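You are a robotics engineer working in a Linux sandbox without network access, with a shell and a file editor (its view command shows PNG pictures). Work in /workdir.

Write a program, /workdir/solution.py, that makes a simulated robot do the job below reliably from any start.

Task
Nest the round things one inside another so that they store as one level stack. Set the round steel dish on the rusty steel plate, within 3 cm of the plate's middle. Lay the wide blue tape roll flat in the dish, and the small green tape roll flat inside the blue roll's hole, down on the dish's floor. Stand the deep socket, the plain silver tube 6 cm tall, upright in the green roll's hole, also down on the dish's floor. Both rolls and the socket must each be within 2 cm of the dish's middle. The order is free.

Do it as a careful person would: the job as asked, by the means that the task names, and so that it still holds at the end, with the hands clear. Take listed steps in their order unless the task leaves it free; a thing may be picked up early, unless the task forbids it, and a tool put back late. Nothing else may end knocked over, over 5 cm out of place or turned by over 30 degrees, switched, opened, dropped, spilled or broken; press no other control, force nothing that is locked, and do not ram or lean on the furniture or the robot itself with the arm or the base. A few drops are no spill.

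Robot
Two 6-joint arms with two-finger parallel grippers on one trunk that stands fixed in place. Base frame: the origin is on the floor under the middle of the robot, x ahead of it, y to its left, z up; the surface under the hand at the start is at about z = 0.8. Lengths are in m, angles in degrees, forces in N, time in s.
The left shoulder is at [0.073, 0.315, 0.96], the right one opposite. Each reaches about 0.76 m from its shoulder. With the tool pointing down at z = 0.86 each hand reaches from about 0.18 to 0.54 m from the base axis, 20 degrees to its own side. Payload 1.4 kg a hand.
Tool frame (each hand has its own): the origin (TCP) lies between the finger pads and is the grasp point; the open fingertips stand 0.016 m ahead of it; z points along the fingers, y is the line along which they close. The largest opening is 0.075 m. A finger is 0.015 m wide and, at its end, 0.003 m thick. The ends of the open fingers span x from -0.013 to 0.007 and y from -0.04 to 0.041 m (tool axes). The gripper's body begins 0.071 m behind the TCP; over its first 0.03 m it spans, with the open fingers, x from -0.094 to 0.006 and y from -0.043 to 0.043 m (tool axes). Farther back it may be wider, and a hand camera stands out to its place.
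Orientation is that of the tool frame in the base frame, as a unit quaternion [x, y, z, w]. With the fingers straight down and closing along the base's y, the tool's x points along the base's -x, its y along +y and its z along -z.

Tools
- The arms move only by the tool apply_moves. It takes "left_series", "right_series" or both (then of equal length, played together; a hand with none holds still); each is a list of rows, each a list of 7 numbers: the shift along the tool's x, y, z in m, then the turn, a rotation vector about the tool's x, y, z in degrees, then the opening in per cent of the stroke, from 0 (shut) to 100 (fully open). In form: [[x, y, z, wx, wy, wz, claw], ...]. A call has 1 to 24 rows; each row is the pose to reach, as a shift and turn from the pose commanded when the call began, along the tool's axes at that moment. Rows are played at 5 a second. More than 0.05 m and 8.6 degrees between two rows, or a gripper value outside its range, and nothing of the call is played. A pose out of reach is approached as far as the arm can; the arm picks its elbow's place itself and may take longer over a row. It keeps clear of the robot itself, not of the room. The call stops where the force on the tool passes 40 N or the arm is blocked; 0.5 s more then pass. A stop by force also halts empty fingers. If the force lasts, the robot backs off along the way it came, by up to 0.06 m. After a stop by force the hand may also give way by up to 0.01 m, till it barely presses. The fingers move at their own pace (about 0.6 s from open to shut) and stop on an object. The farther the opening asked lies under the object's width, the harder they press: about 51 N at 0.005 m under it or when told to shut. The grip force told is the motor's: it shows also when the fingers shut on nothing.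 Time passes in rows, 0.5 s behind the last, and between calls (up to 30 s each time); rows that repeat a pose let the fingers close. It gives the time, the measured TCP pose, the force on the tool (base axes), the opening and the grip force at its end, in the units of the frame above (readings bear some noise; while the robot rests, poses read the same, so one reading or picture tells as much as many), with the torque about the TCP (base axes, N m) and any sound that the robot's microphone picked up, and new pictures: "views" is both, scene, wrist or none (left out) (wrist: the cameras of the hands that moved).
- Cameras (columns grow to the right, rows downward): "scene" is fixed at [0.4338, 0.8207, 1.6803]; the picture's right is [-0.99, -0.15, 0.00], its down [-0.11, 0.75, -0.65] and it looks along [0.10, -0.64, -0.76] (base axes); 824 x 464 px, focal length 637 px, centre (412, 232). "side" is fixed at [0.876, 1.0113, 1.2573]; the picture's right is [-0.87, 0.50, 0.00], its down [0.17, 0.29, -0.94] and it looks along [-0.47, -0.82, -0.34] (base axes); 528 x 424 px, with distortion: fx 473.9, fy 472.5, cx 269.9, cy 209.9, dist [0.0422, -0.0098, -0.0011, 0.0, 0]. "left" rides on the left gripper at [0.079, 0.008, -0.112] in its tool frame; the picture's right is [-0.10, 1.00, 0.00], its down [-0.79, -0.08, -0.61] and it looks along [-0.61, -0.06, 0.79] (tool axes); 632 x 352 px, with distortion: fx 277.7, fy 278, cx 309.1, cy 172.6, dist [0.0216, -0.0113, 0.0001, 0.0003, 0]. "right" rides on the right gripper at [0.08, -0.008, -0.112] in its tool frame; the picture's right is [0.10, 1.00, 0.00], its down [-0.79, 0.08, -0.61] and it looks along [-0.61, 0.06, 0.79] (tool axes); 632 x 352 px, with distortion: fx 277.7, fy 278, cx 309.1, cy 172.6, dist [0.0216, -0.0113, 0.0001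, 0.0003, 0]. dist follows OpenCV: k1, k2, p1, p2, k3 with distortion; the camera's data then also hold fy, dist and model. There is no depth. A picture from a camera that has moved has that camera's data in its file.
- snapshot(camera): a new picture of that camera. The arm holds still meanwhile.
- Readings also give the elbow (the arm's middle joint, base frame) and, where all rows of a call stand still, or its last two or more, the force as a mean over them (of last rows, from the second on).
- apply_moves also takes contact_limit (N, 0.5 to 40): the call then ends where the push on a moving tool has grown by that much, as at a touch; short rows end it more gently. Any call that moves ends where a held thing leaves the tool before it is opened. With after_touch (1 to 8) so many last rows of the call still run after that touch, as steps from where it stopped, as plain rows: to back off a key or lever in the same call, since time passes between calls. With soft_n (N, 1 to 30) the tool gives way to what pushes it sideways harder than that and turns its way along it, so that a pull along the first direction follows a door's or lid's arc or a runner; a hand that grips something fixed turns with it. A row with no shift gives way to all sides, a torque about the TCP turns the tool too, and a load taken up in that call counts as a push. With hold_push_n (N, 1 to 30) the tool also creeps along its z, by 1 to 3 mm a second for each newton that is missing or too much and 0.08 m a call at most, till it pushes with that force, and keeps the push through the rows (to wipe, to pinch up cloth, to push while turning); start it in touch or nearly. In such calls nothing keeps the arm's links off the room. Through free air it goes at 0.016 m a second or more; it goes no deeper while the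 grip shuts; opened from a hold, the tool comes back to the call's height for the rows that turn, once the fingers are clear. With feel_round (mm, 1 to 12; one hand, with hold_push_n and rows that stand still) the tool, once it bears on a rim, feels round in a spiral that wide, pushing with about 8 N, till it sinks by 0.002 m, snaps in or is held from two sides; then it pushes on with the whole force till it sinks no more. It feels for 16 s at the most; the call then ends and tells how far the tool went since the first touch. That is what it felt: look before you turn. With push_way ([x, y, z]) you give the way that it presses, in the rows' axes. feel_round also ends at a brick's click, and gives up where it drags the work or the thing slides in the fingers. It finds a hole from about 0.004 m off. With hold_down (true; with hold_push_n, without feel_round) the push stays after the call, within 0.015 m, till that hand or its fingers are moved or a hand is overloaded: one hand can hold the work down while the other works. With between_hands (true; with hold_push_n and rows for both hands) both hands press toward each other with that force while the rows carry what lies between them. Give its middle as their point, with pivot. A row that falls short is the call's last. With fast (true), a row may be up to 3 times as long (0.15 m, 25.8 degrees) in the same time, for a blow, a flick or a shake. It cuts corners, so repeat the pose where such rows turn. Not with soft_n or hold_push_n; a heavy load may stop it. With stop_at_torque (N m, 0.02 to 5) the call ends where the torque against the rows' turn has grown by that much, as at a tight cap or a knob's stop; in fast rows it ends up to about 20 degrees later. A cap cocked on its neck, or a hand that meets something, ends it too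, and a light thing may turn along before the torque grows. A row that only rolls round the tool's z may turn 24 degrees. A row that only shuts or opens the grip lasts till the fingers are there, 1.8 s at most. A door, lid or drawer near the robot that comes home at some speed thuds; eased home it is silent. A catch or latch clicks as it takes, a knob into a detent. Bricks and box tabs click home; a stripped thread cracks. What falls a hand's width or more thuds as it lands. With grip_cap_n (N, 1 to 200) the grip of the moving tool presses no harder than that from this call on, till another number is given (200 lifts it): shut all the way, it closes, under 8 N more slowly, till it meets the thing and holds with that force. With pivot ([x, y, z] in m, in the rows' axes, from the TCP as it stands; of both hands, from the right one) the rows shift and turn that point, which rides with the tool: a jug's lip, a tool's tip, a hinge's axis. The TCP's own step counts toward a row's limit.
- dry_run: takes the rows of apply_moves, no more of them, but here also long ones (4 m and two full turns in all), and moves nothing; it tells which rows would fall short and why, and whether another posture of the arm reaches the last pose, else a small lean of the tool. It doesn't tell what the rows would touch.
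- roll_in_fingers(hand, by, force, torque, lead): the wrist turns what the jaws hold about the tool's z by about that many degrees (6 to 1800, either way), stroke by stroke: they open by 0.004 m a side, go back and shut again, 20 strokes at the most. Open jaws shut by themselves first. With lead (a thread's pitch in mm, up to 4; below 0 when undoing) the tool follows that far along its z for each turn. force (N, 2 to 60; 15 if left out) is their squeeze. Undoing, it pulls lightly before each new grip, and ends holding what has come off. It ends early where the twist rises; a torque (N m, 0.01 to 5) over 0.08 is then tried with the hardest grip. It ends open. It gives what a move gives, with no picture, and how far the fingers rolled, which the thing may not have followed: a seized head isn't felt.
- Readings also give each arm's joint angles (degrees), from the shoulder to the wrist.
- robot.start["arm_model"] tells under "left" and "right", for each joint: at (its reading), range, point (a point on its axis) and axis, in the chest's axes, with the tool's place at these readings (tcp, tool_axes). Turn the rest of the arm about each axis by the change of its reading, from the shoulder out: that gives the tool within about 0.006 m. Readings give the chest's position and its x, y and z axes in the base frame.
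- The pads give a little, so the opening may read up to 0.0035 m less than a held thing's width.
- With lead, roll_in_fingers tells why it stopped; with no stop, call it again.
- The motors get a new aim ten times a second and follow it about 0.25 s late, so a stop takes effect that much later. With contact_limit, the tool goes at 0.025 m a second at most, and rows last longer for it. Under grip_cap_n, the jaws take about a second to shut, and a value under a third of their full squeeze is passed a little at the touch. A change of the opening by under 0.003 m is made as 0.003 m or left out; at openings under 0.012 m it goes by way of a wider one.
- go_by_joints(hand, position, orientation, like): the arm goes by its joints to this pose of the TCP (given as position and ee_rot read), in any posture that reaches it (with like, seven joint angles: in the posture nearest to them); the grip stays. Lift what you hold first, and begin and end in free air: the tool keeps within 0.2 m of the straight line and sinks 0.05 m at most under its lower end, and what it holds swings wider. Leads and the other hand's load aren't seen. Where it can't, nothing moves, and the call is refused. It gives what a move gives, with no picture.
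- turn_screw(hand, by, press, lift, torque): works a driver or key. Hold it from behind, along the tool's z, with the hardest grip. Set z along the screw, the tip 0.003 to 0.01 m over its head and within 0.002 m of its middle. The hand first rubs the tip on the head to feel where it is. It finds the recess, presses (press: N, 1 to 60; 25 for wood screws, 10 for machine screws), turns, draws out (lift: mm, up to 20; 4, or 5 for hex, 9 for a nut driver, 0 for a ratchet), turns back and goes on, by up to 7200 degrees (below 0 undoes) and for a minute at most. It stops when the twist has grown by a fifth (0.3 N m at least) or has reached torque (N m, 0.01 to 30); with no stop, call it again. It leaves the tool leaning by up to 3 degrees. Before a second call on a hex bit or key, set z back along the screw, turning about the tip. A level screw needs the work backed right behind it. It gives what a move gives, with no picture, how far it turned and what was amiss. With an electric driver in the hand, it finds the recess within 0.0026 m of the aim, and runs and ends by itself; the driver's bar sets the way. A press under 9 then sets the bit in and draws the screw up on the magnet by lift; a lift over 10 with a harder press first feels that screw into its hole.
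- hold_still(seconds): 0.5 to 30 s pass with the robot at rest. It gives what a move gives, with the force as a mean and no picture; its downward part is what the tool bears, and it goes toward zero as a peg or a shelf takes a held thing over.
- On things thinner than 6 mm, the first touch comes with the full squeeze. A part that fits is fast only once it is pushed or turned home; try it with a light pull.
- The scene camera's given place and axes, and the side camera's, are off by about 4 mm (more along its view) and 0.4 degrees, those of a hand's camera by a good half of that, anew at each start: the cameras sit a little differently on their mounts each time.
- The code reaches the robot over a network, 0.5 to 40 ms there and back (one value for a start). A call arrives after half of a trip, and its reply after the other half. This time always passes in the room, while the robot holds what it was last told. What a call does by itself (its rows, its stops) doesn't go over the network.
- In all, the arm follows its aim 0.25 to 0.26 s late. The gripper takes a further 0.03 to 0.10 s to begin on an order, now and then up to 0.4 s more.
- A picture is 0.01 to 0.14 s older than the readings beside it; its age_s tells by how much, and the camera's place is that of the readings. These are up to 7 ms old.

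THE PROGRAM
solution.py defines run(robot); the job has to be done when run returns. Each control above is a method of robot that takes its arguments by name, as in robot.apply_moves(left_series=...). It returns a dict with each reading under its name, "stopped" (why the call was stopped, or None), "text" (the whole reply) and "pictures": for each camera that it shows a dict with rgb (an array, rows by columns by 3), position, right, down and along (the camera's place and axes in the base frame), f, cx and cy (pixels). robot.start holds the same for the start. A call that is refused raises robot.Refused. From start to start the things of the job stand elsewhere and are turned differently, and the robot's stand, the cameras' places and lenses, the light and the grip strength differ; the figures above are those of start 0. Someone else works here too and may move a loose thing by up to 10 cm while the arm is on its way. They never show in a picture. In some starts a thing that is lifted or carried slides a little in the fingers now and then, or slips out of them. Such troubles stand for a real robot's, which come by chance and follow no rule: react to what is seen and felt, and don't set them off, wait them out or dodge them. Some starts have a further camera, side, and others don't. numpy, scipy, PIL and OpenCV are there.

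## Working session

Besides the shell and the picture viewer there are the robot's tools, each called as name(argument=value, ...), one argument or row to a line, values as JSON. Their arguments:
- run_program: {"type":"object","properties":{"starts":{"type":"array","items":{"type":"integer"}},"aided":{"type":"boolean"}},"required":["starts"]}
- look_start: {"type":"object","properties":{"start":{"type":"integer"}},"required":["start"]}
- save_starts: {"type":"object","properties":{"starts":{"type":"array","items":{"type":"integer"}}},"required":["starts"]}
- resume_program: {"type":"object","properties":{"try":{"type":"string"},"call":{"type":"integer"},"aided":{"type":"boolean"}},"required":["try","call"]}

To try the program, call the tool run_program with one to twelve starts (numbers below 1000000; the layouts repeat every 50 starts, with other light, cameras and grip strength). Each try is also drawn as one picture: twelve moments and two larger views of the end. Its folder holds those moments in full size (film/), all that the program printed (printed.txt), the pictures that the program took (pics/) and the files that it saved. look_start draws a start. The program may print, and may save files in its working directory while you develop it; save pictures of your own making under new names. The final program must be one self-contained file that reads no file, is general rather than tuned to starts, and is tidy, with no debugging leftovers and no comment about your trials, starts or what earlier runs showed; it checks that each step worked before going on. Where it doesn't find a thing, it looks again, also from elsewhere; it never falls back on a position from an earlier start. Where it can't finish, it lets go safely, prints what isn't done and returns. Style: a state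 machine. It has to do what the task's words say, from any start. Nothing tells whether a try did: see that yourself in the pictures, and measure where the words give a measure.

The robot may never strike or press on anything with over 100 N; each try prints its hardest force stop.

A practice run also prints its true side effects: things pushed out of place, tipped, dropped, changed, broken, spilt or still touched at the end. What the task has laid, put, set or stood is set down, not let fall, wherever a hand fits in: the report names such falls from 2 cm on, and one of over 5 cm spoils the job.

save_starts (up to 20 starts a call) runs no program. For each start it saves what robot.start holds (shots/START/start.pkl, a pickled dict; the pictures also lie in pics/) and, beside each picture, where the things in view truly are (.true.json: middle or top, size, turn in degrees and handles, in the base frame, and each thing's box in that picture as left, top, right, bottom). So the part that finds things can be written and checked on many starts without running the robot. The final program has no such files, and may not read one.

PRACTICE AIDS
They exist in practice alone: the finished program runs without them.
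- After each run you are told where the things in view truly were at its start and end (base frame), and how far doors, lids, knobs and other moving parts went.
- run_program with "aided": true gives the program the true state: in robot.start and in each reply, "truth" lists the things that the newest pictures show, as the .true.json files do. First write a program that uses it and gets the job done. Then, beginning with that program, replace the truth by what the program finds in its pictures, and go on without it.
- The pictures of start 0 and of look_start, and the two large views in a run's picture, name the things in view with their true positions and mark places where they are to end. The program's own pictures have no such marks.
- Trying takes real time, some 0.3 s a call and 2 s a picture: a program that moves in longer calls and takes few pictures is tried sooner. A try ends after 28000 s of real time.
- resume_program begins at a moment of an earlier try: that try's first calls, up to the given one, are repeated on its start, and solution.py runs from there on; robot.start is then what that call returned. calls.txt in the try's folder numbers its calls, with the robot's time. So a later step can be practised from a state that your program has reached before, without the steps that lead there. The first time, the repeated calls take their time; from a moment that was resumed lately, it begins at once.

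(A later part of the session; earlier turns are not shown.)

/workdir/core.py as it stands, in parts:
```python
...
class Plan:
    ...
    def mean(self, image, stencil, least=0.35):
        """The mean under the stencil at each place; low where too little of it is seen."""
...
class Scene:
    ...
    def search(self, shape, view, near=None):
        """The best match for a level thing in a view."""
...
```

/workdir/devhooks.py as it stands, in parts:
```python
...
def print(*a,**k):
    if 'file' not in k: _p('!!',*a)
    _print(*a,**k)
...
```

run_program(
  starts=[40,41,42,43,44,45,46,47,48,49],
)

```text
start 40: the program ran to its end; ended at 361 s after 186 calls; force stops 0; side effects: none; picture: runs/033_start40/film.png
truly, at the start (base frame, m): steel parts dish middle [0.429, 0.288, 0.821], turned -117.0 degrees; steel plate middle [0.425, 0.025, 0.806], turned 49.0 degrees; masking tape middle [0.341, -0.207, 0.812], turned 114.0 degrees; insulating tape middle [0.582, 0.284, 0.809], turned 115.0 degrees; deep socket middle [0.668, 0.065, 0.994], turned -90.0 degrees; red pail middle [0.624, -0.45, 0.98], turned -90.0 degrees; drift punch middle [0.625, -0.178, 0.976], turned -70.0 degrees; ball bearing race middle [0.61, -0.118, 0.97], turned -90.0 degrees; rusty 11 mm combination wrench middle [0.603, 0.002, 0.968], turned -88.0 degrees; 3/8 in combination wrench middle [0.62, 0.001, 0.975], turned -76.0 degrees; 10 mm combination wrench middle [0.635, 0.011, 0.968], turned -94.0 degrees; rusty 11 mm combination wrench middle [0.668, -0.195, 0.968], turned -2.0 degrees; 9 mm combination wrench middle [0.663, -0.165, 0.968], turned -10.0 degrees; pail handle middle [0.578, -0.581, 1.023], turned to -0.0 degrees (shut 0.0, open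 237.0); rivet tin middle [0.67, 0.0, 0.982], turned -82.0 degrees; steel tool case middle [0.667, -0.068, 0.881], turned -90.0 degrees
truly, at the end (base frame, m): steel parts dish middle [0.431, 0.02, 0.833], turned -149.0 degrees; steel plate middle [0.425, 0.025, 0.806], turned 49.0 degrees; masking tape middle [0.431, 0.023, 0.838], turned 147.0 degrees; insulating tape middle [0.433, 0.02, 0.835], turned 80.0 degrees; deep socket middle [0.433, 0.019, 0.856], turned -108.0 degrees; pail handle middle [0.578, -0.581, 1.023], turned to -0.0 degrees (shut 0.0, open 237.0); red pail middle [0.624, -0.45, 0.98], turned -90.0 degrees; drift punch middle [0.625, -0.178, 0.976], turned -70.0 degrees
truly, parts that move: pail handle turns from 0 (shut) to 237 (open) degrees: -0 at the start, -0 to -0 on the way, -0 at the end; steel case lid turns from 0 (shut) to 100 (open) degrees: -0 at the start, -0 to -0 on the way, -0 at the end
All four things are nested on the plate.

start 41: the program ran to its end; ended at 369 s after 193 calls; force stops 0; side effects: none; picture: runs/033_start41/film.png
truly, at the start (base frame, m): steel parts dish middle [0.476, 0.326, 0.821], turned -152.0 degrees; steel plate middle [0.385, -0.013, 0.806], turned 85.0 degrees; masking tape middle [0.369, -0.201, 0.812], turned 35.0 degrees; insulating tape middle [0.658, 0.268, 0.809], turned -138.0 degrees; deep socket middle [0.668, 0.065, 0.994], turned -90.0 degrees; red pail middle [0.624, -0.45, 0.98], turned -90.0 degrees; drift punch middle [0.625, -0.178, 0.976], turned -70.0 degrees; ball bearing race middle [0.61, -0.118, 0.97], turned -90.0 degrees; rusty 11 mm combination wrench middle [0.668, -0.195, 0.968], turned -2.0 degrees; 9 mm combination wrench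 middle [0.663, -0.165, 0.968], turned -10.0 degrees; pail handle middle [0.578, -0.581, 1.023], turned to -0.0 degrees (shut 0.0, open 237.0); spark plug box middle [0.707, -0.179, 0.986], turned -60.0 degrees; rusty 11 mm combination wrench middle [0.603, 0.002, 0.968], turned -88.0 degrees; steel case lid middle [0.667, -0.068, 0.961], turned to -0.0 degrees (shut 0.0, open 100.0); 3/8 in combination wrench middle [0.62, 0.001, 0.975], turned -76.0 degrees
truly, at the end (base frame, m): steel parts dish middle [0.386, -0.014, 0.833], turned 149.0 degrees; steel plate middle [0.385, -0.013, 0.806], turned 85.0 degrees; masking tape middle [0.387, -0.016, 0.838], turned 56.0 degrees; insulating tape middle [0.385, -0.011, 0.835], turned 178.0 degrees; deep socket middle [0.385, -0.011, 0.856], turned -113.0 degrees; pail handle middle [0.578, -0.581, 1.023], turned to -0.0 degrees (shut 0.0, open 237.0); red pail middle [0.624, -0.45, 0.98], turned -90.0 degrees; drift punch middle [0.625, -0.178, 0.976], turned -70.0 degrees
truly, parts that move: pail handle turns from 0 (shut) to 237 (open) degrees: -0 at the start, -0 to -0 on the way, -0 at the end; steel case lid turns from 0 (shut) to 100 (open) degrees: -0 at the start, -0 to -0 on the way, -0 at the end
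All four things are nested on the plate.

start 42: the program ran to its end; ended at 447 s after 230 calls; force stops 0; side effects: none; picture: runs/033_start42/film.png
truly, at the start (base frame, m): steel parts dish middle [0.432, 0.269, 0.821], turned -55.0 degrees; steel plate middle [0.456, 0.076, 0.806], turned 2.0 degrees; masking tape middle [0.397, -0.184, 0.812], turned 2.0 degrees; insulating tape middle [0.64, 0.229, 0.809], turned -60.0 degrees; deep socket middle [0.668, 0.065, 0.994], turned -90.0 degrees; drift punch middle [0.625, -0.178, 0.976], turned -70.0 degrees; bit brace middle [0.658, -0.415, 0.963], turned 32.0 degrees; red pail middle [0.624, -0.45, 0.98], turned -90.0 degrees; ball bearing race middle [0.61, -0.118, 0.97], turned -90.0 degrees; 3/8 in combination wrench middle [0.62, 0.001, 0.975], turned -76.0 degrees; rusty 11 mm combination wrench middle [0.668, -0.195, 0.968], turned -2.0 degrees; 9 mm combination wrench middle [0.663, -0.165, 0.968], turned -10.0 degrees; rivet tin middle [0.67, 0.0, 0.982], turned -82.0 degrees; pail handle middle [0.578, -0.581, 1.023], turned to -0.0 degrees (shut 0.0, open 237.0); spark plug box middle [0.707, -0.179, 0.986], turned -60.0 degrees; steel case lid middle [0.667, -0.068, 0.961], turned to -0.0 degrees (shut 0.0, open 100.0)
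truly, at the end (base frame, m): steel parts dish middle [0.454, 0.074, 0.833], turned -72.0 degrees; steel plate middle [0.456, 0.076, 0.806], turned 2.0 degrees; masking tape middle [0.451, 0.075, 0.838], turned 39.0 degrees; insulating tape middle [0.455, 0.071, 0.835], turned -76.0 degrees; deep socket middle [0.455, 0.071, 0.856], turned 164.0 degrees; pail handle middle [0.578, -0.581, 1.023], turned to -0.0 degrees (shut 0.0, open 237.0); red pail middle [0.624, -0.45, 0.98], turned -90.0 degrees; bit brace middle [0.658, -0.415, 0.963], turned 32.0 degrees; drift punch middle [0.625, -0.178, 0.976], turned -70.0 degrees
truly, parts that move: pail handle turns from 0 (shut) to 237 (open) degrees: -0 at the start, -0 to -0 on the way, -0 at the end; steel case lid turns from 0 (shut) to 100 (open) degrees: -0 at the start, -0 to -0 on the way, -0 at the end
grasp: the left arm stopped: stopped in row 8 (left hand): the held thing left the tool; the commanded pose is now the measured one
All four things are nested on the plate.

start 43: the program ran to its end; ended at 402 s after 199 calls; force stops 0; side effects: none; picture: runs/033_start43/film.png
truly, at the start (base frame, m): steel parts dish middle [0.546, 0.265, 0.821], turned 70.0 degrees; steel plate middle [0.444, 0.03, 0.806], turned 170.0 degrees; masking tape middle [0.396, -0.292, 0.812], turned -26.0 degrees; insulating tape middle [0.766, 0.26, 0.809], turned -109.0 degrees; deep socket middle [0.718, 0.065, 0.994], turned -90.0 degrees; drift punch middle [0.675, -0.178, 0.976], turned -70.0 degrees; bit brace middle [0.708, -0.415, 0.963], turned 32.0 degrees; red pail middle [0.674, -0.45, 0.98], turned -90.0 degrees; ball bearing race middle [0.66, -0.118, 0.97], turned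 -90.0 degrees; rusty 11 mm combination wrench middle [0.718, -0.195, 0.968], turned -2.0 degrees; 9 mm combination wrench middle [0.713, -0.165, 0.968], turned -10.0 degrees; hand auger middle [0.675, -0.467, 0.825], turned -89.0 degrees; pail handle middle [0.628, -0.581, 1.023], turned to -0.0 degrees (shut 0.0, open 237.0); spark plug box middle [0.757, -0.179, 0.986], turned -60.0 degrees; screw jack middle [0.715, -0.528, 0.921], turned -90.0 degrees; steel case lid middle [0.717, -0.068, 0.961], turned to -0.0 degrees (shut 0.0, open 100.0)
truly, at the end (base frame, m): steel parts dish middle [0.445, 0.028, 0.833], turned 43.0 degrees; steel plate middle [0.444, 0.03, 0.806], turned 170.0 degrees; masking tape middle [0.443, 0.03, 0.838], turned 24.0 degrees; insulating tape middle [0.447, 0.027, 0.835], turned -136.0 degrees; deep socket middle [0.447, 0.028, 0.856], turned -95.0 degrees; pail handle middle [0.628, -0.581, 1.023], turned to -0.0 degrees (shut 0.0, open 237.0); red pail middle [0.674, -0.45, 0.98], turned -90.0 degrees; bit brace middle [0.708, -0.415, 0.963], turned 32.0 degrees
truly, parts that move: pail handle turns from 0 (shut) to 237 (open) degrees: -0 at the start, -0 to -0 on the way, -0 at the end; steel case lid turns from 0 (shut) to 100 (open) degrees: -0 at the start, -0 to -0 on the way, -0 at the end
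All four things are nested on the plate.

start 44: the program ran to its end; ended at 373 s after 188 calls; force stops 0; side effects: none; picture: runs/033_start44/film.png
truly, at the start (base frame, m): steel parts dish middle [0.359, 0.207, 0.821], turned 19.0 degrees; steel plate middle [0.391, 0.003, 0.806], turned 72.0 degrees; masking tape middle [0.359, -0.249, 0.812], turned -90.0 degrees; insulating tape middle [0.587, 0.24, 0.809], turned 75.0 degrees; deep socket middle [0.668, 0.065, 0.994], turned -90.0 degrees; drift punch middle [0.625, -0.178, 0.976], turned -70.0 degrees; red pail middle [0.624, -0.45, 0.98], turned -90.0 degrees; ball bearing race middle [0.61, -0.118, 0.97], turned -90.0 degrees; rusty 11 mm combination wrench middle [0.603, 0.002, 0.968], turned -88.0 degrees; 3/8 in combination wrench middle [0.62, 0.001, 0.975], turned -76.0 degrees; 10 mm combination wrench middle [0.635, 0.011, 0.968], turned -94.0 degrees; rusty 11 mm combination wrench middle [0.668, -0.195, 0.968], turned -2.0 degrees; 9 mm combination wrench middle [0.663, -0.165, 0.968], turned -10.0 degrees; rivet tin middle [0.67, 0.0, 0.982], turned -82.0 degrees; spark plug box middle [0.707, -0.179, 0.986], turned -60.0 degrees; steel case lid middle [0.667, -0.068, 0.961], turned to -0.0 degrees (shut 0.0, open 100.0)
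truly, at the end (base frame, m): steel parts dish middle [0.39, 0.003, 0.833], turned -23.0 degrees; steel plate middle [0.391, 0.003, 0.806], turned 72.0 degrees; masking tape middle [0.387, 0.005, 0.838], turned -50.0 degrees; insulating tape middle [0.39, 0.003, 0.835], turned 41.0 degrees; deep socket middle [0.389, 0.005, 0.856], turned -108.0 degrees; pail handle middle [0.578, -0.581, 1.023], turned to -0.0 degrees (shut 0.0, open 237.0); red pail middle [0.624, -0.45, 0.98], turned -90.0 degrees; drift punch middle [0.625, -0.178, 0.976], turned -70.0 degrees
truly, parts that move: steel case lid turns from 0 (shut) to 100 (open) degrees: -0 at the start, -0 to -0 on the way, -0 at the end; pail handle turns from 0 (shut) to 237 (open) degrees: -0 at the start, -0 to -0 on the way, -0 at the end
All four things are nested on the plate.

start 45: the program ran to its end; ended at 357 s after 178 calls; force stops 0; side effects: none; picture: runs/033_start45/film.png
truly, at the start (base frame, m): steel parts dish middle [0.462, 0.351, 0.821], turned -47.0 degrees; steel plate middle [0.433, 0.015, 0.806], turned 88.0 degrees; masking tape middle [0.455, -0.165, 0.812], turned -90.0 degrees; insulating tape middle [0.661, 0.222, 0.809], turned 0.0 degrees; deep socket middle [0.718, 0.065, 0.994], turned -90.0 degrees; drift punch middle [0.675, -0.178, 0.976], turned -70.0 degrees; red pail middle [0.674, -0.45, 0.98], turned -90.0 degrees; ball bearing race middle [0.66, -0.118, 0.97], turned -90.0 degrees; rusty 11 mm combination wrench middle [0.718, -0.195, 0.968], turned -2.0 degrees; 9 mm combination wrench middle [0.713, -0.165, 0.968], turned -10.0 degrees; spark plug box middle [0.757, -0.179, 0.986], turned -60.0 degrees; steel case lid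 middle [0.717, -0.068, 0.961], turned to -0.0 degrees (shut 0.0, open 100.0); rusty 11 mm combination wrench middle [0.653, 0.002, 0.968], turned -88.0 degrees; 3/8 in combination wrench middle [0.67, 0.001, 0.975], turned -76.0 degrees; perforated steel strip middle [0.752, -0.491, 1.027], turned -92.0 degrees; 10 mm combination wrench middle [0.685, 0.011, 0.968], turned -94.0 degrees
truly, at the end (base frame, m): steel parts dish middle [0.432, 0.014, 0.833], turned -93.0 degrees; steel plate middle [0.433, 0.015, 0.806], turned 88.0 degrees; masking tape middle [0.434, 0.013, 0.838], turned -76.0 degrees; insulating tape middle [0.43, 0.014, 0.835], turned -29.0 degrees; deep socket middle [0.43, 0.015, 0.856], turned -95.0 degrees; pail handle middle [0.628, -0.581, 1.023], turned to -0.0 degrees (shut 0.0, open 237.0); red pail middle [0.674, -0.45, 0.98], turned -90.0 degrees
truly, parts that move: steel case lid turns from 0 (shut) to 100 (open) degrees: -0 at the start, -0 to -0 on the way, -0 at the end; pail handle turns from 0 (shut) to 237 (open) degrees: -0 at the start, -0 to -0 on the way, -0 at the end
All four things are nested on the plate.

start 46: the program ran to its end; ended at 375 s after 189 calls; force stops 0; side effects: none; picture: runs/033_start46/film.png
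truly, at the start (base frame, m): steel parts dish middle [0.387, 0.351, 0.821], turned -118.0 degrees; steel plate middle [0.396, -0.059, 0.806], turned 99.0 degrees; masking tape middle [0.392, -0.326, 0.812], turned 172.0 degrees; insulating tape middle [0.626, 0.216, 0.809], turned -150.0 degrees; deep socket middle [0.668, 0.065, 0.994], turned -90.0 degrees; drift punch middle [0.625, -0.178, 0.976], turned -70.0 degrees; red pail middle [0.624, -0.45, 0.98], turned -90.0 degrees; ball bearing race middle [0.61, -0.118, 0.97], turned -90.0 degrees; rusty 11 mm combination wrench middle [0.603, 0.002, 0.968], turned -88.0 degrees; 3/8 in combination wrench middle [0.62, 0.001, 0.975], turned -76.0 degrees; 10 mm combination wrench middle [0.635, 0.011, 0.968], turned -94.0 degrees; rusty 11 mm combination wrench middle [0.668, -0.195, 0.968], turned -2.0 degrees; 9 mm combination wrench middle [0.663, -0.165, 0.968], turned -10.0 degrees; pail handle middle [0.578, -0.581, 1.023], turned to -0.0 degrees (shut 0.0, open 237.0); rivet tin middle [0.67, 0.0, 0.982], turned -82.0 degrees; spark plug box middle [0.707, -0.179, 0.986], turned -60.0 degrees
truly, at the end (base frame, m): steel parts dish middle [0.397, -0.06, 0.833], turned 170.0 degrees; steel plate middle [0.396, -0.059, 0.806], turned 99.0 degrees; masking tape middle [0.396, -0.056, 0.838], turned -148.0 degrees; insulating tape middle [0.398, -0.058, 0.835], turned 171.0 degrees; deep socket middle [0.398, -0.06, 0.856], turned -115.0 degrees; pail handle middle [0.578, -0.581, 1.023], turned to -0.0 degrees (shut 0.0, open 237.0); red pail middle [0.624, -0.45, 0.98], turned -90.0 degrees; drift punch middle [0.625, -0.178, 0.976], turned -70.0 degrees
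truly, parts that move: pail handle turns from 0 (shut) to 237 (open) degrees: -0 at the start, -0 to -0 on the way, -0 at the end; steel case lid turns from 0 (shut) to 100 (open) degrees: -0 at the start, -0 to -0 on the way, -0 at the end
All four things are nested on the plate.

start 47: the program ran to its end; ended at 391 s after 203 calls; force stops 0; side effects: none; picture: runs/033_start47/film.png
truly, at the start (base frame, m): steel parts dish middle [0.501, 0.315, 0.821], turned 50.0 degrees; steel plate middle [0.406, 0.054, 0.806], turned 4.0 degrees; masking tape middle [0.385, -0.206, 0.812], turned -2.0 degrees; insulating tape middle [0.756, 0.271, 0.809], turned 177.0 degrees; deep socket middle [0.718, 0.115, 0.994], turned -90.0 degrees; red pail middle [0.674, -0.4, 0.98], turned -90.0 degrees; drift punch middle [0.675, -0.128, 0.976], turned -70.0 degrees; pail handle middle [0.628, -0.531, 1.023], turned to -0.0 degrees (shut 0.0, open 237.0); ball bearing race middle [0.66, -0.068, 0.97], turned -90.0 degrees; rusty 11 mm combination wrench middle [0.718, -0.145, 0.968], turned -2.0 degrees; 9 mm combination wrench middle [0.713, -0.115, 0.968], turned -10.0 degrees; perforated steel strip middle [0.752, -0.441, 1.027], turned -92.0 degrees; spark plug box middle [0.757, -0.129, 0.986], turned -60.0 degrees; steel case lid middle [0.717, -0.018, 0.961], turned to -0.0 degrees (shut 0.0, open 100.0); flat file middle [0.784, -0.366, 0.998], turned -92.0 degrees; rusty 11 mm combination wrench middle [0.653, 0.052, 0.968], turned -88.0 degrees
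truly, at the end (base frame, m): steel parts dish middle [0.405, 0.052, 0.833], turned 13.0 degrees; steel plate middle [0.406, 0.054, 0.806], turned 4.0 degrees; masking tape middle [0.407, 0.054, 0.838], turned 32.0 degrees; insulating tape middle [0.409, 0.051, 0.835], turned 143.0 degrees; deep socket middle [0.408, 0.051, 0.856], turned -99.0 degrees; pail handle middle [0.628, -0.531, 1.023], turned to -0.0 degrees (shut 0.0, open 237.0); red pail middle [0.674, -0.4, 0.98], turned -90.0 degrees
truly, parts that move: pail handle turns from 0 (shut) to 237 (open) degrees: -0 at the start, -0 to -0 on the way, -0 at the end; steel case lid turns from 0 (shut) to 100 (open) degrees: -0 at the start, -0 to -0 on the way, -0 at the end
All four things are nested on the plate.

start 48: the program ran to its end; ended at 369 s after 188 calls; force stops 0; side effects: none; picture: runs/033_start48/film.png
truly, at the start (base frame, m): steel parts dish middle [0.475, 0.344, 0.821], turned 51.0 degrees; steel plate middle [0.36, -0.048, 0.806], turned -127.0 degrees; masking tape middle [0.376, -0.241, 0.812], turned 102.0 degrees; insulating tape middle [0.69, 0.282, 0.809], turned 22.0 degrees; deep socket middle [0.668, 0.065, 0.994], turned -90.0 degrees; drift punch middle [0.625, -0.178, 0.976], turned -70.0 degrees; red pail middle [0.624, -0.45, 0.98], turned -90.0 degrees; ball bearing race middle [0.61, -0.118, 0.97], turned -90.0 degrees; rusty 11 mm combination wrench middle [0.668, -0.195, 0.968], turned -2.0 degrees; 9 mm combination wrench middle [0.663, -0.165, 0.968], turned -10.0 degrees; pail handle middle [0.578, -0.581, 1.023], turned to -0.0 degrees (shut 0.0, open 237.0); steel tool case middle [0.667, -0.068, 0.881], turned -90.0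 degrees; spark plug box middle [0.707, -0.179, 0.986], turned -60.0 degrees; rusty 11 mm combination wrench middle [0.603, 0.002, 0.968], turned -88.0 degrees; steel case lid middle [0.667, -0.068, 0.961], turned to -0.0 degrees (shut 0.0, open 100.0); 3/8 in combination wrench middle [0.62, 0.001, 0.975], turned -76.0 degrees
truly, at the end (base frame, m): steel parts dish middle [0.364, -0.057, 0.833], turned 2.0 degrees; steel plate middle [0.36, -0.048, 0.806], turned -127.0 degrees; masking tape middle [0.367, -0.058, 0.838], turned 127.0 degrees; insulating tape middle [0.365, -0.056, 0.835], turned -34.0 degrees; deep socket middle [0.366, -0.057, 0.856], turned -119.0 degrees; pail handle middle [0.578, -0.581, 1.023], turned to -0.0 degrees (shut 0.0, open 237.0); red pail middle [0.624, -0.45, 0.98], turned -90.0 degrees; drift punch middle [0.625, -0.178, 0.976], turned -70.0 degrees
truly, parts that move: pail handle turns from 0 (shut) to 237 (open) degrees: -0 at the start, -0 to -0 on the way, -0 at the end; steel case lid turns from 0 (shut) to 100 (open) degrees: -0 at the start, -0 to -0 on the way, -0 at the end
All four things are nested on the plate.

start 49: the program ran to its end; ended at 522 s after 263 calls; force stops 0; side effects: none; picture: runs/033_start49/film.png
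truly, at the start (base frame, m): steel parts dish middle [0.466, 0.275, 0.821], turned -70.0 degrees; steel plate middle [0.413, 0.06, 0.806], turned -86.0 degrees; masking tape middle [0.358, -0.166, 0.812], turned 13.0 degrees; insulating tape middle [0.655, 0.295, 0.809], turned 51.0 degrees; deep socket middle [0.668, 0.115, 0.994], turned -90.0 degrees; rusty 11 mm combination wrench middle [0.603, 0.052, 0.968], turned -88.0 degrees; red pail middle [0.624, -0.4, 0.98], turned -90.0 degrees; 3/8 in combination wrench middle [0.62, 0.051, 0.975], turned -76.0 degrees; 10 mm combination wrench middle [0.635, 0.061, 0.968], turned -94.0 degrees; drift punch middle [0.625, -0.128, 0.976], turned -70.0 degrees; rivet tin middle [0.67, 0.05, 0.982], turned -82.0 degrees; ball bearing race middle [0.61, -0.068, 0.97], turned -90.0 degrees; screw jack middle [0.665, -0.478, 0.921], turned -90.0 degrees; rusty 11 mm combination wrench middle [0.668, -0.145, 0.968], turned -2.0 degrees; 9 mm combination wrench middle [0.663, -0.115, 0.968], turned -10.0 degrees; steel tool case middle [0.667, -0.018, 0.881], turned -90.0 degrees
truly, at the end (base frame, m): steel parts dish middle [0.414, 0.056, 0.833], turned -97.0 degrees; steel plate middle [0.413, 0.06, 0.806], turned -86.0 degrees; masking tape middle [0.412, 0.057, 0.838], turned 68.0 degrees; insulating tape middle [0.417, 0.055, 0.835], turned 15.0 degrees; deep socket middle [0.416, 0.056, 0.856], turned -102.0 degrees; red pail middle [0.624, -0.4, 0.98], turned -90.0 degrees; screw jack middle [0.665, -0.478, 0.921], turned -90.0 degrees
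truly, parts that move: steel case lid turns from 0 (shut) to 100 (open) degrees: -0 at the start, -0 to -0 on the way, -0 at the end; pail handle turns from 0 (shut) to 237 (open) degrees: -0 at the start, -0 to -0 on the way, -0 at the end
grasp: the left arm stopped: stopped in row 7 (left hand): the held thing left the tool; the commanded pose is now the measured one
grasp: the left arm stopped: stopped in row 6 (left hand): the held thing left the tool; the commanded pose is now the measured one
grasp: the left arm stopped: stopped in row 7 (left hand): the held thing left the tool; the commanded pose is now the measured one
grasp: the left arm stopped: stopped in row 6 (left hand): the held thing left the tool; the commanded pose is now the measured one
All four things are nested on the plate.
```

```bash
cd /workdir && python - <<'EOF'
import numpy as np
E={40:[(431,20),(425,25),(431,23),(433,20),(433,19)],41:[(386,-14),(385,-13),(387,-16),(385,-11),(385,-11)],
42:[(454,74),(456,76),(451,75),(455,71),(455,71)],43:[(445,28),(444,30),(443,30),(447,27),(447,28)],
44:[(390,3),(391,3),(387,5),(390,3),(389,5)],45:[(432,14),(433,15),(434,13),(430,14),(430,15)],
46:[(397,-60),(396,-59),(396,-56),(398,-58),(398,-60)],47:[(405,52),(406,54),(407,54),(409,51),(408,51)],
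48:[(364,-57),(360,-48),(367,-58),(365,-56),(366,-57)],49:[(414,56),(413,60),(412,57),(417,55),(416,56)]}
for s,v in E.items():
    v=np.array(v,float);print(s,'dish-plate, blue, green, socket to dish (mm):',np.linalg.norm(v[1:]-v[0],axis=1).round(1))
EOF
ls runs/033_start49 runs/033_start49/film; grep -n -i "left the tool" runs/033_start4[29]/calls.txt | cut -c1-200; head -3 runs/033_start49/calls.txt | cut -c1-200; cmp solution.py runs/033_start49/solution.py && echo same
```

```text
40 dish-plate, blue, green, socket to dish (mm): [7.8 3.  2.  2.2]
41 dish-plate, blue, green, socket to dish (mm): [1.4 2.2 3.2 3.2]
42 dish-plate, blue, green, socket to dish (mm): [2.8 3.2 3.2 3.2]
43 dish-plate, blue, green, socket to dish (mm): [2.2 2.8 2.2 2. ]
44 dish-plate, blue, green, socket to dish (mm): [1.  3.6 0.  2.2]
45 dish-plate, blue, green, socket to dish (mm): [1.4 2.2 2.  2.2]
46 dish-plate, blue, green, socket to dish (mm): [1.4 4.1 2.2 1. ]
47 dish-plate, blue, green, socket to dish (mm): [2.2 2.8 4.1 3.2]
48 dish-plate, blue, green, socket to dish (mm): [9.8 3.2 1.4 2. ]
49 dish-plate, blue, green, socket to dish (mm): [4.1 2.2 3.2 2. ]
runs/033_start49:
calls.txt
film
film.png
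pics
printed.txt
solution.py

runs/033_start49/film:
00_0s.png
01_31s.png
02_50s.png
03_80s.png
04_125s.png
05_159s.png
06_188s.png
07_233s.png
08_288s.png
09_360s.png
10_424s.png
11_522s.png
1 0.8 s go_by_joints
2 5.1 s apply_moves
3 5.8 s go_by_joints
same
```

View /workdir/runs/033_start49/film.png

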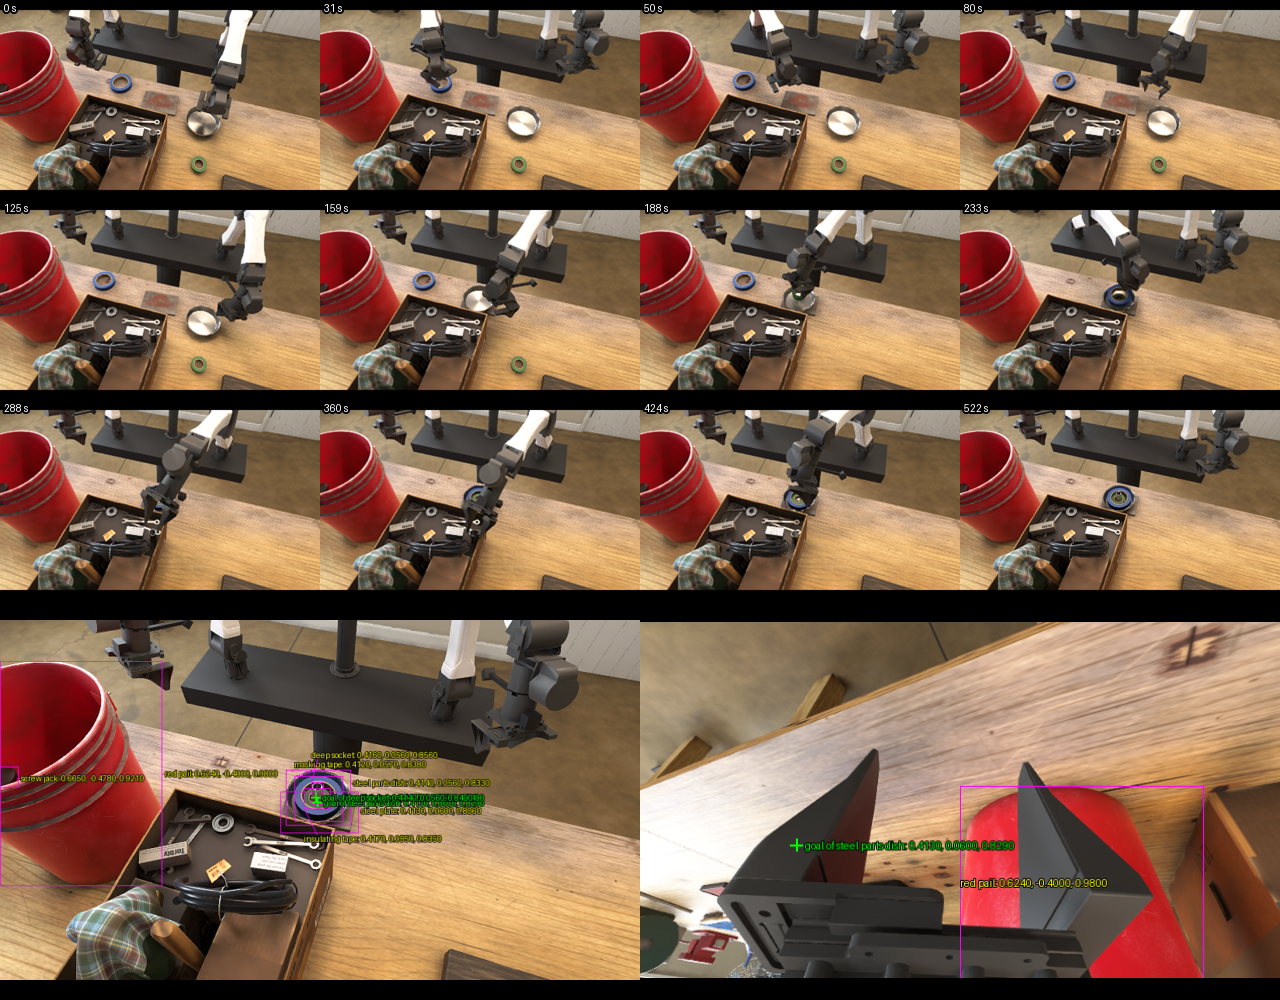

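```bash
cd /workdir && python - <<'EOF'
import glob,cv2,numpy as np
ims=[]
for s in range(40,50):
    f=sorted(glob.glob(f'runs/033_start{s}/pics/*.png'))[-1]
    im=cv2.imread(f)[:300,116:516].copy();cv2.putText(im,f'{s} '+f.split('/')[-1],(5,20),0,.6,(0,255,255),2);ims.append(im)
ims+= [np.zeros_like(ims[0])]*2
cv2.imwrite('v/end.png',np.vstack([np.hstack(ims[i:i+4]) for i in (0,4,8)]))
EOF
ls runs/033_start49/pics | grep png | tr '\n' ' '; echo; ls runs/033_start42/pics | grep png | tr '\n' ' '; echo
```

```text
000_left.png 000_right.png 000_scene.png 000_side.png 006_scene.png 007_side.png 008_right.png 012_right.png 015_right.png 017_right.png 020_right.png 022_right.png 025_right.png 027_right.png 030_right.png 036_left.png 038_left.png 041_left.png 045_left.png 047_left.png 050_left.png 052_left.png 055_left.png 058_left.png 060_left.png 062_left.png 071_left.png 075_left.png 079_left.png 083_left.png 089_left.png 093_left.png 096_left.png 106_left.png 110_left.png 112_left.png 117_left.png 123_left.png 127_right.png 129_right.png 131_right.png 138_right.png 140_right.png 143_right.png 148_right.png 154_right.png 160_left.png 178_left.png 182_left.png 199_left.png 203_left.png 219_left.png 223_left.png 242_left.png 246_left.png 257_left.png 261_left.png 263_left.png 266_left.png 272_left.png 274_left.png 276_left.png 284_left.png 288_left.png 290_left.png 296_left.png 301_left.png 
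000_left.png 000_right.png 000_scene.png 000_side.png 006_scene.png 007_side.png 008_right.png 012_right.png 015_right.png 017_right.png 020_right.png 022_right.png 025_right.png 027_right.png 030_right.png 036_left.png 038_left.png 041_left.png 043_left.png 046_left.png 048_left.png 051_left.png 053_left.png 056_left.png 058_left.png 060_left.png 069_left.png 073_left.png 077_left.png 080_left.png 083_left.png 085_left.png 088_left.png 094_left.png 097_left.png 099_left.png 108_left.png 112_left.png 114_left.png 121_left.png 126_left.png 130_right.png 132_right.png 138_right.png 140_right.png 142_right.png 147_right.png 152_right.png 158_left.png 171_left.png 174_left.png 176_left.png 180_left.png 185_left.png 187_left.png 190_left.png 199_left.png 202_left.png 204_left.png 206_left.png 208_left.png 212_left.png 214_left.png 216_left.png 222_left.png 225_left.png 226_left.png 230_left.png 236_left.png 238_left.png 240_left.png 250_left.png 252_left.png 254_left.png 258_left.png 264_left.png 
```

View /workdir/v/end.png

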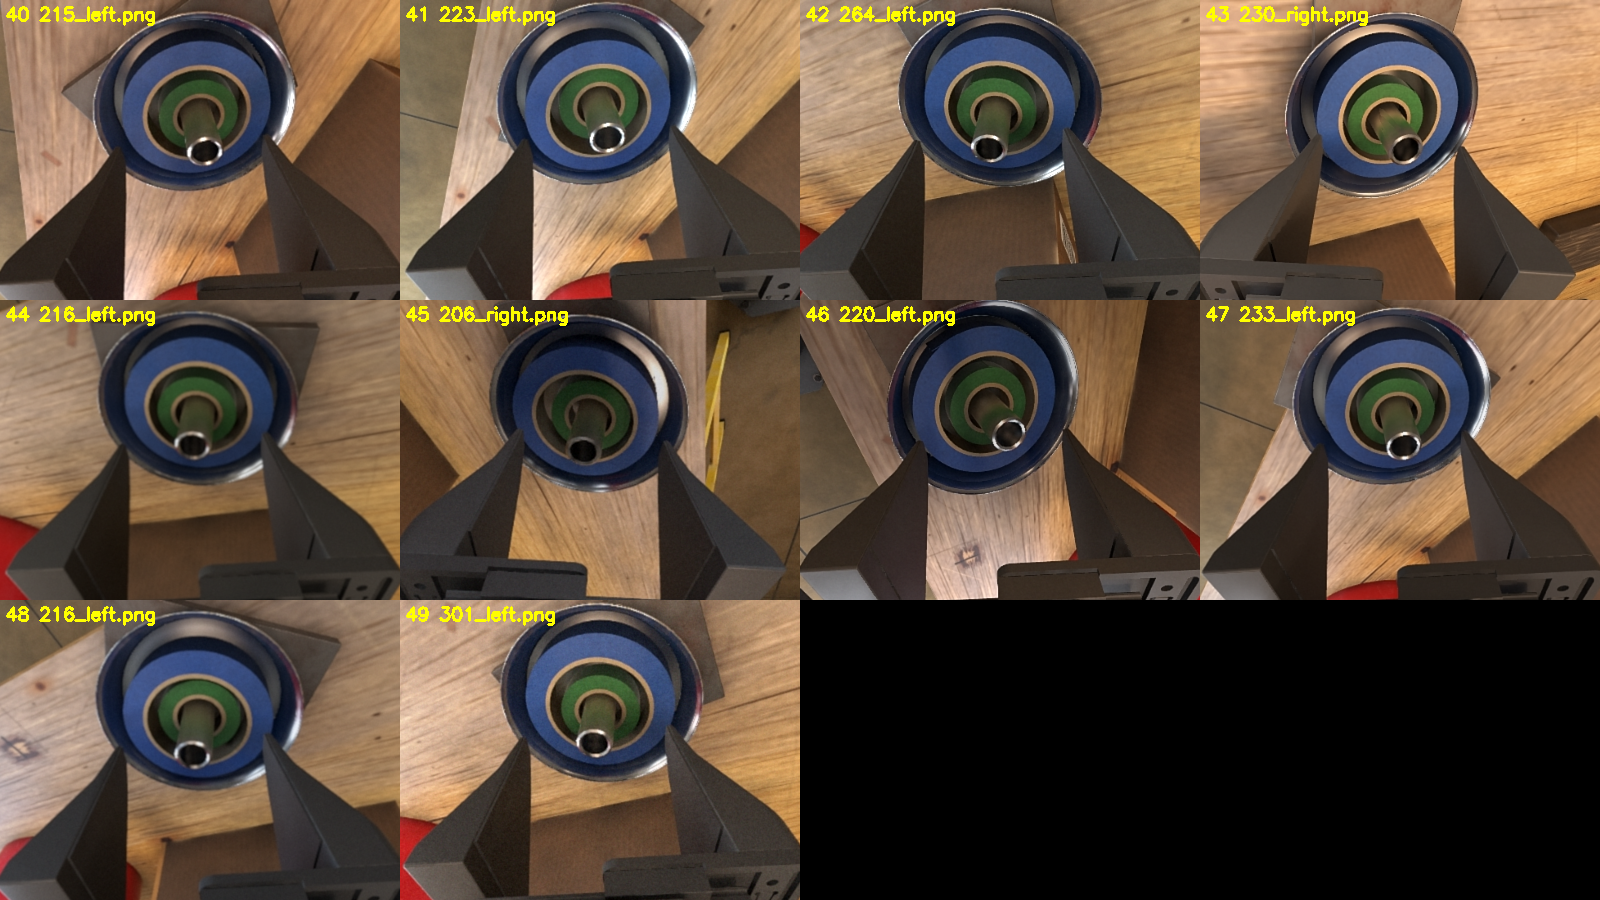

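```bash
cd /workdir && python - <<'EOF'
import glob,cv2,numpy as np
ims=[]
for s,ids in ((49,(160,182,203,223,246,257)),(42,(158,171,180,185,199,204,206,208,212,222))):
  for i in ids:
    f=glob.glob(f'runs/033_start{s}/pics/{i:03d}_*.png')[0]
    im=cv2.resize(cv2.imread(f),None,fx=.62,fy=.62,interpolation=cv2.INTER_AREA);cv2.putText(im,f'{s} {i}',(5,20),0,.6,(0,255,255),2);ims.append(im)
cv2.imwrite('v/slip.png',np.vstack([np.hstack(ims[i:i+4]) for i in (0,4,8,12)]))
EOF
```

```text
(no output)
```

View /workdir/v/slip.png

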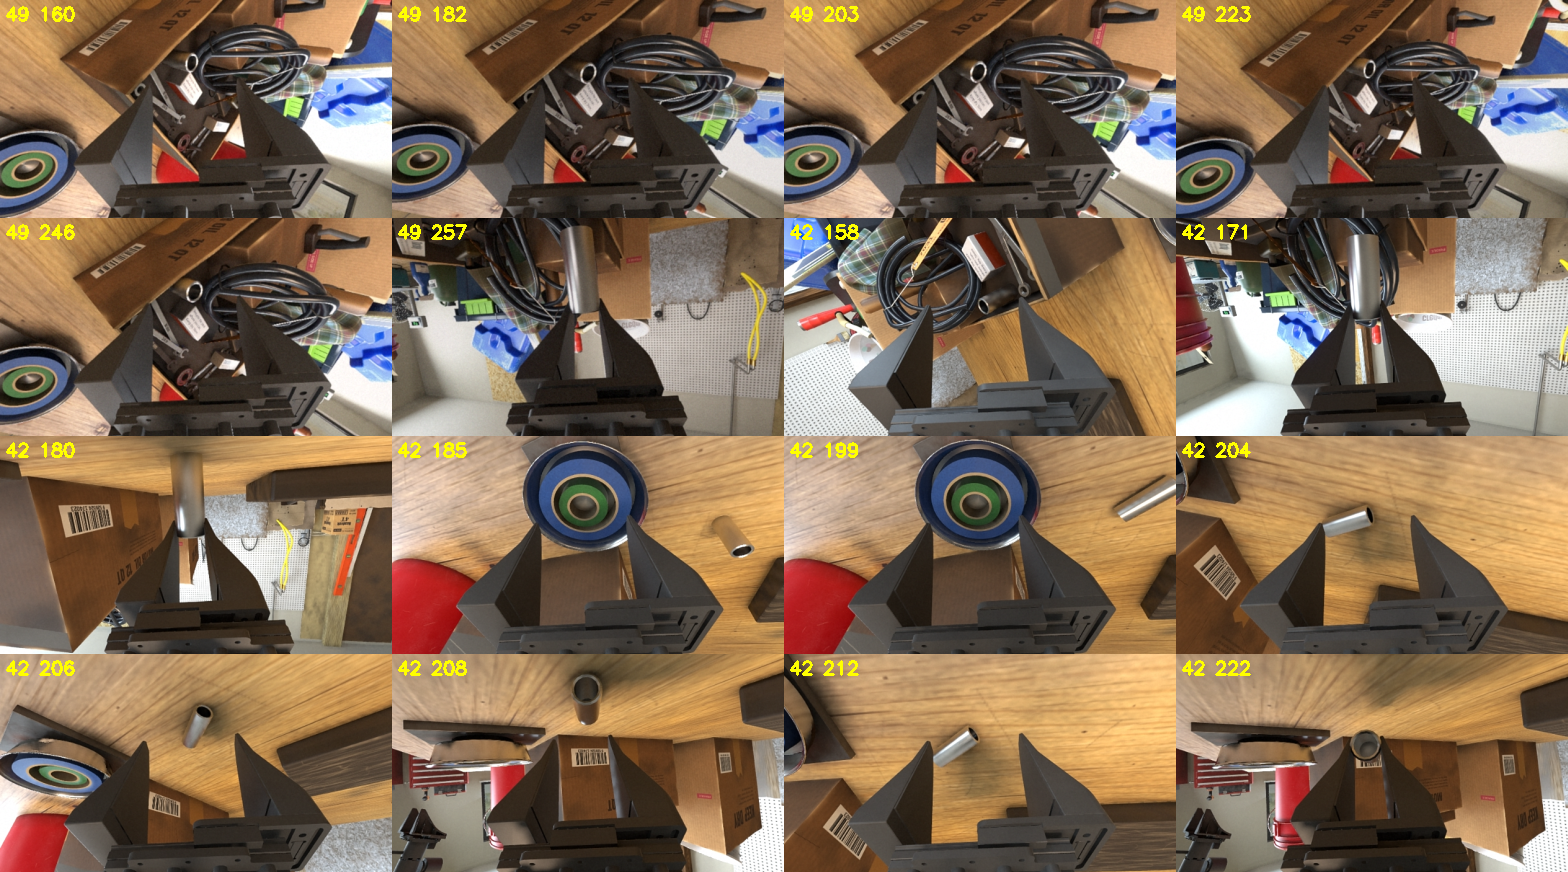

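```bash
cd /workdir && cat > sl.py <<'EOF'
import glob,re,collections
import numpy as np
lifts=collections.Counter();slips=collections.Counter();rows=[];n=0;ns=0
for f in sorted(sum((glob.glob(f'runs/0{r}_start*/log.txt') for r in (21,23,25,26,29,30,31,32)),[])):
    kind=None;seq=[];n+=1;tilt=0;err=None;z=0
    for l in open(f):
        m=re.search(r'plan \w+ cost \S+ tilt (\d+)',l)
        if m: tilt=int(m.group(1))
        m=re.search(r'== GRASP (.*)',l)
        if m: name=m.group(1).strip();kind='wait'
        m=re.search(r'settled \[\s*(\S+)\s+(\S+)\s+(\S+?)\s*\] err \[\s*(\S+)\s+(\S+)\s+(\S+)',l)
        if m and kind=='wait': z=float(m.group(3));err=[float(m.group(k)) for k in (4,5,6)]
        m=re.search(r'grip 0.0 width (\S+)',l)
        if m and kind=='wait':
            kind=name+(' box' if z>950 else '');seq.append([kind,0,tilt,float(m.group(1)),err])
        if '!!' in l and 'left the tool' in l or '!!' in l and 'the held thing' in l: seq[-1][1]=1 if 'grasp:' in l else 2
    ns+=any(s[1] for s in seq)
    for s in seq:
        lifts[s[0]]+=1;slips[s[0],s[1]]+=1
        if 'box' in s[0]: rows.append([s[1],s[2],s[3]*1000,*s[4]])
print(n,'runs,',ns,'with a slip')
for k in lifts: print(k,lifts[k],'at lift',slips[k,1],'carried',slips[k,2])
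R=np.array(rows);np.set_printoptions(precision=2,suppress=True)
for k in (0,1): print(k,'tilt,width,err xyz mean',R[R[:,0]==k,1:].mean(0),'sd',R[R[:,0]==k,1:].std(0))
EOF
python sl.py
```

```text
92 runs, 20 with a slip
steel dish 94 at lift 0 carried 1
green roll 95 at lift 1 carried 1
blue roll 97 at lift 3 carried 2
socket box 105 at lift 14 carried 1
socket 105 at lift 5 carried 1
0 tilt,width,err xyz mean [70.04 22.49  0.04  0.16 -0.49] sd [8.16 0.23 0.57 0.79 1.52]
1 tilt,width,err xyz mean [70.86 22.49 -0.16  0.16 -0.34] sd [7.28 0.13 0.54 0.74 1.49]
```

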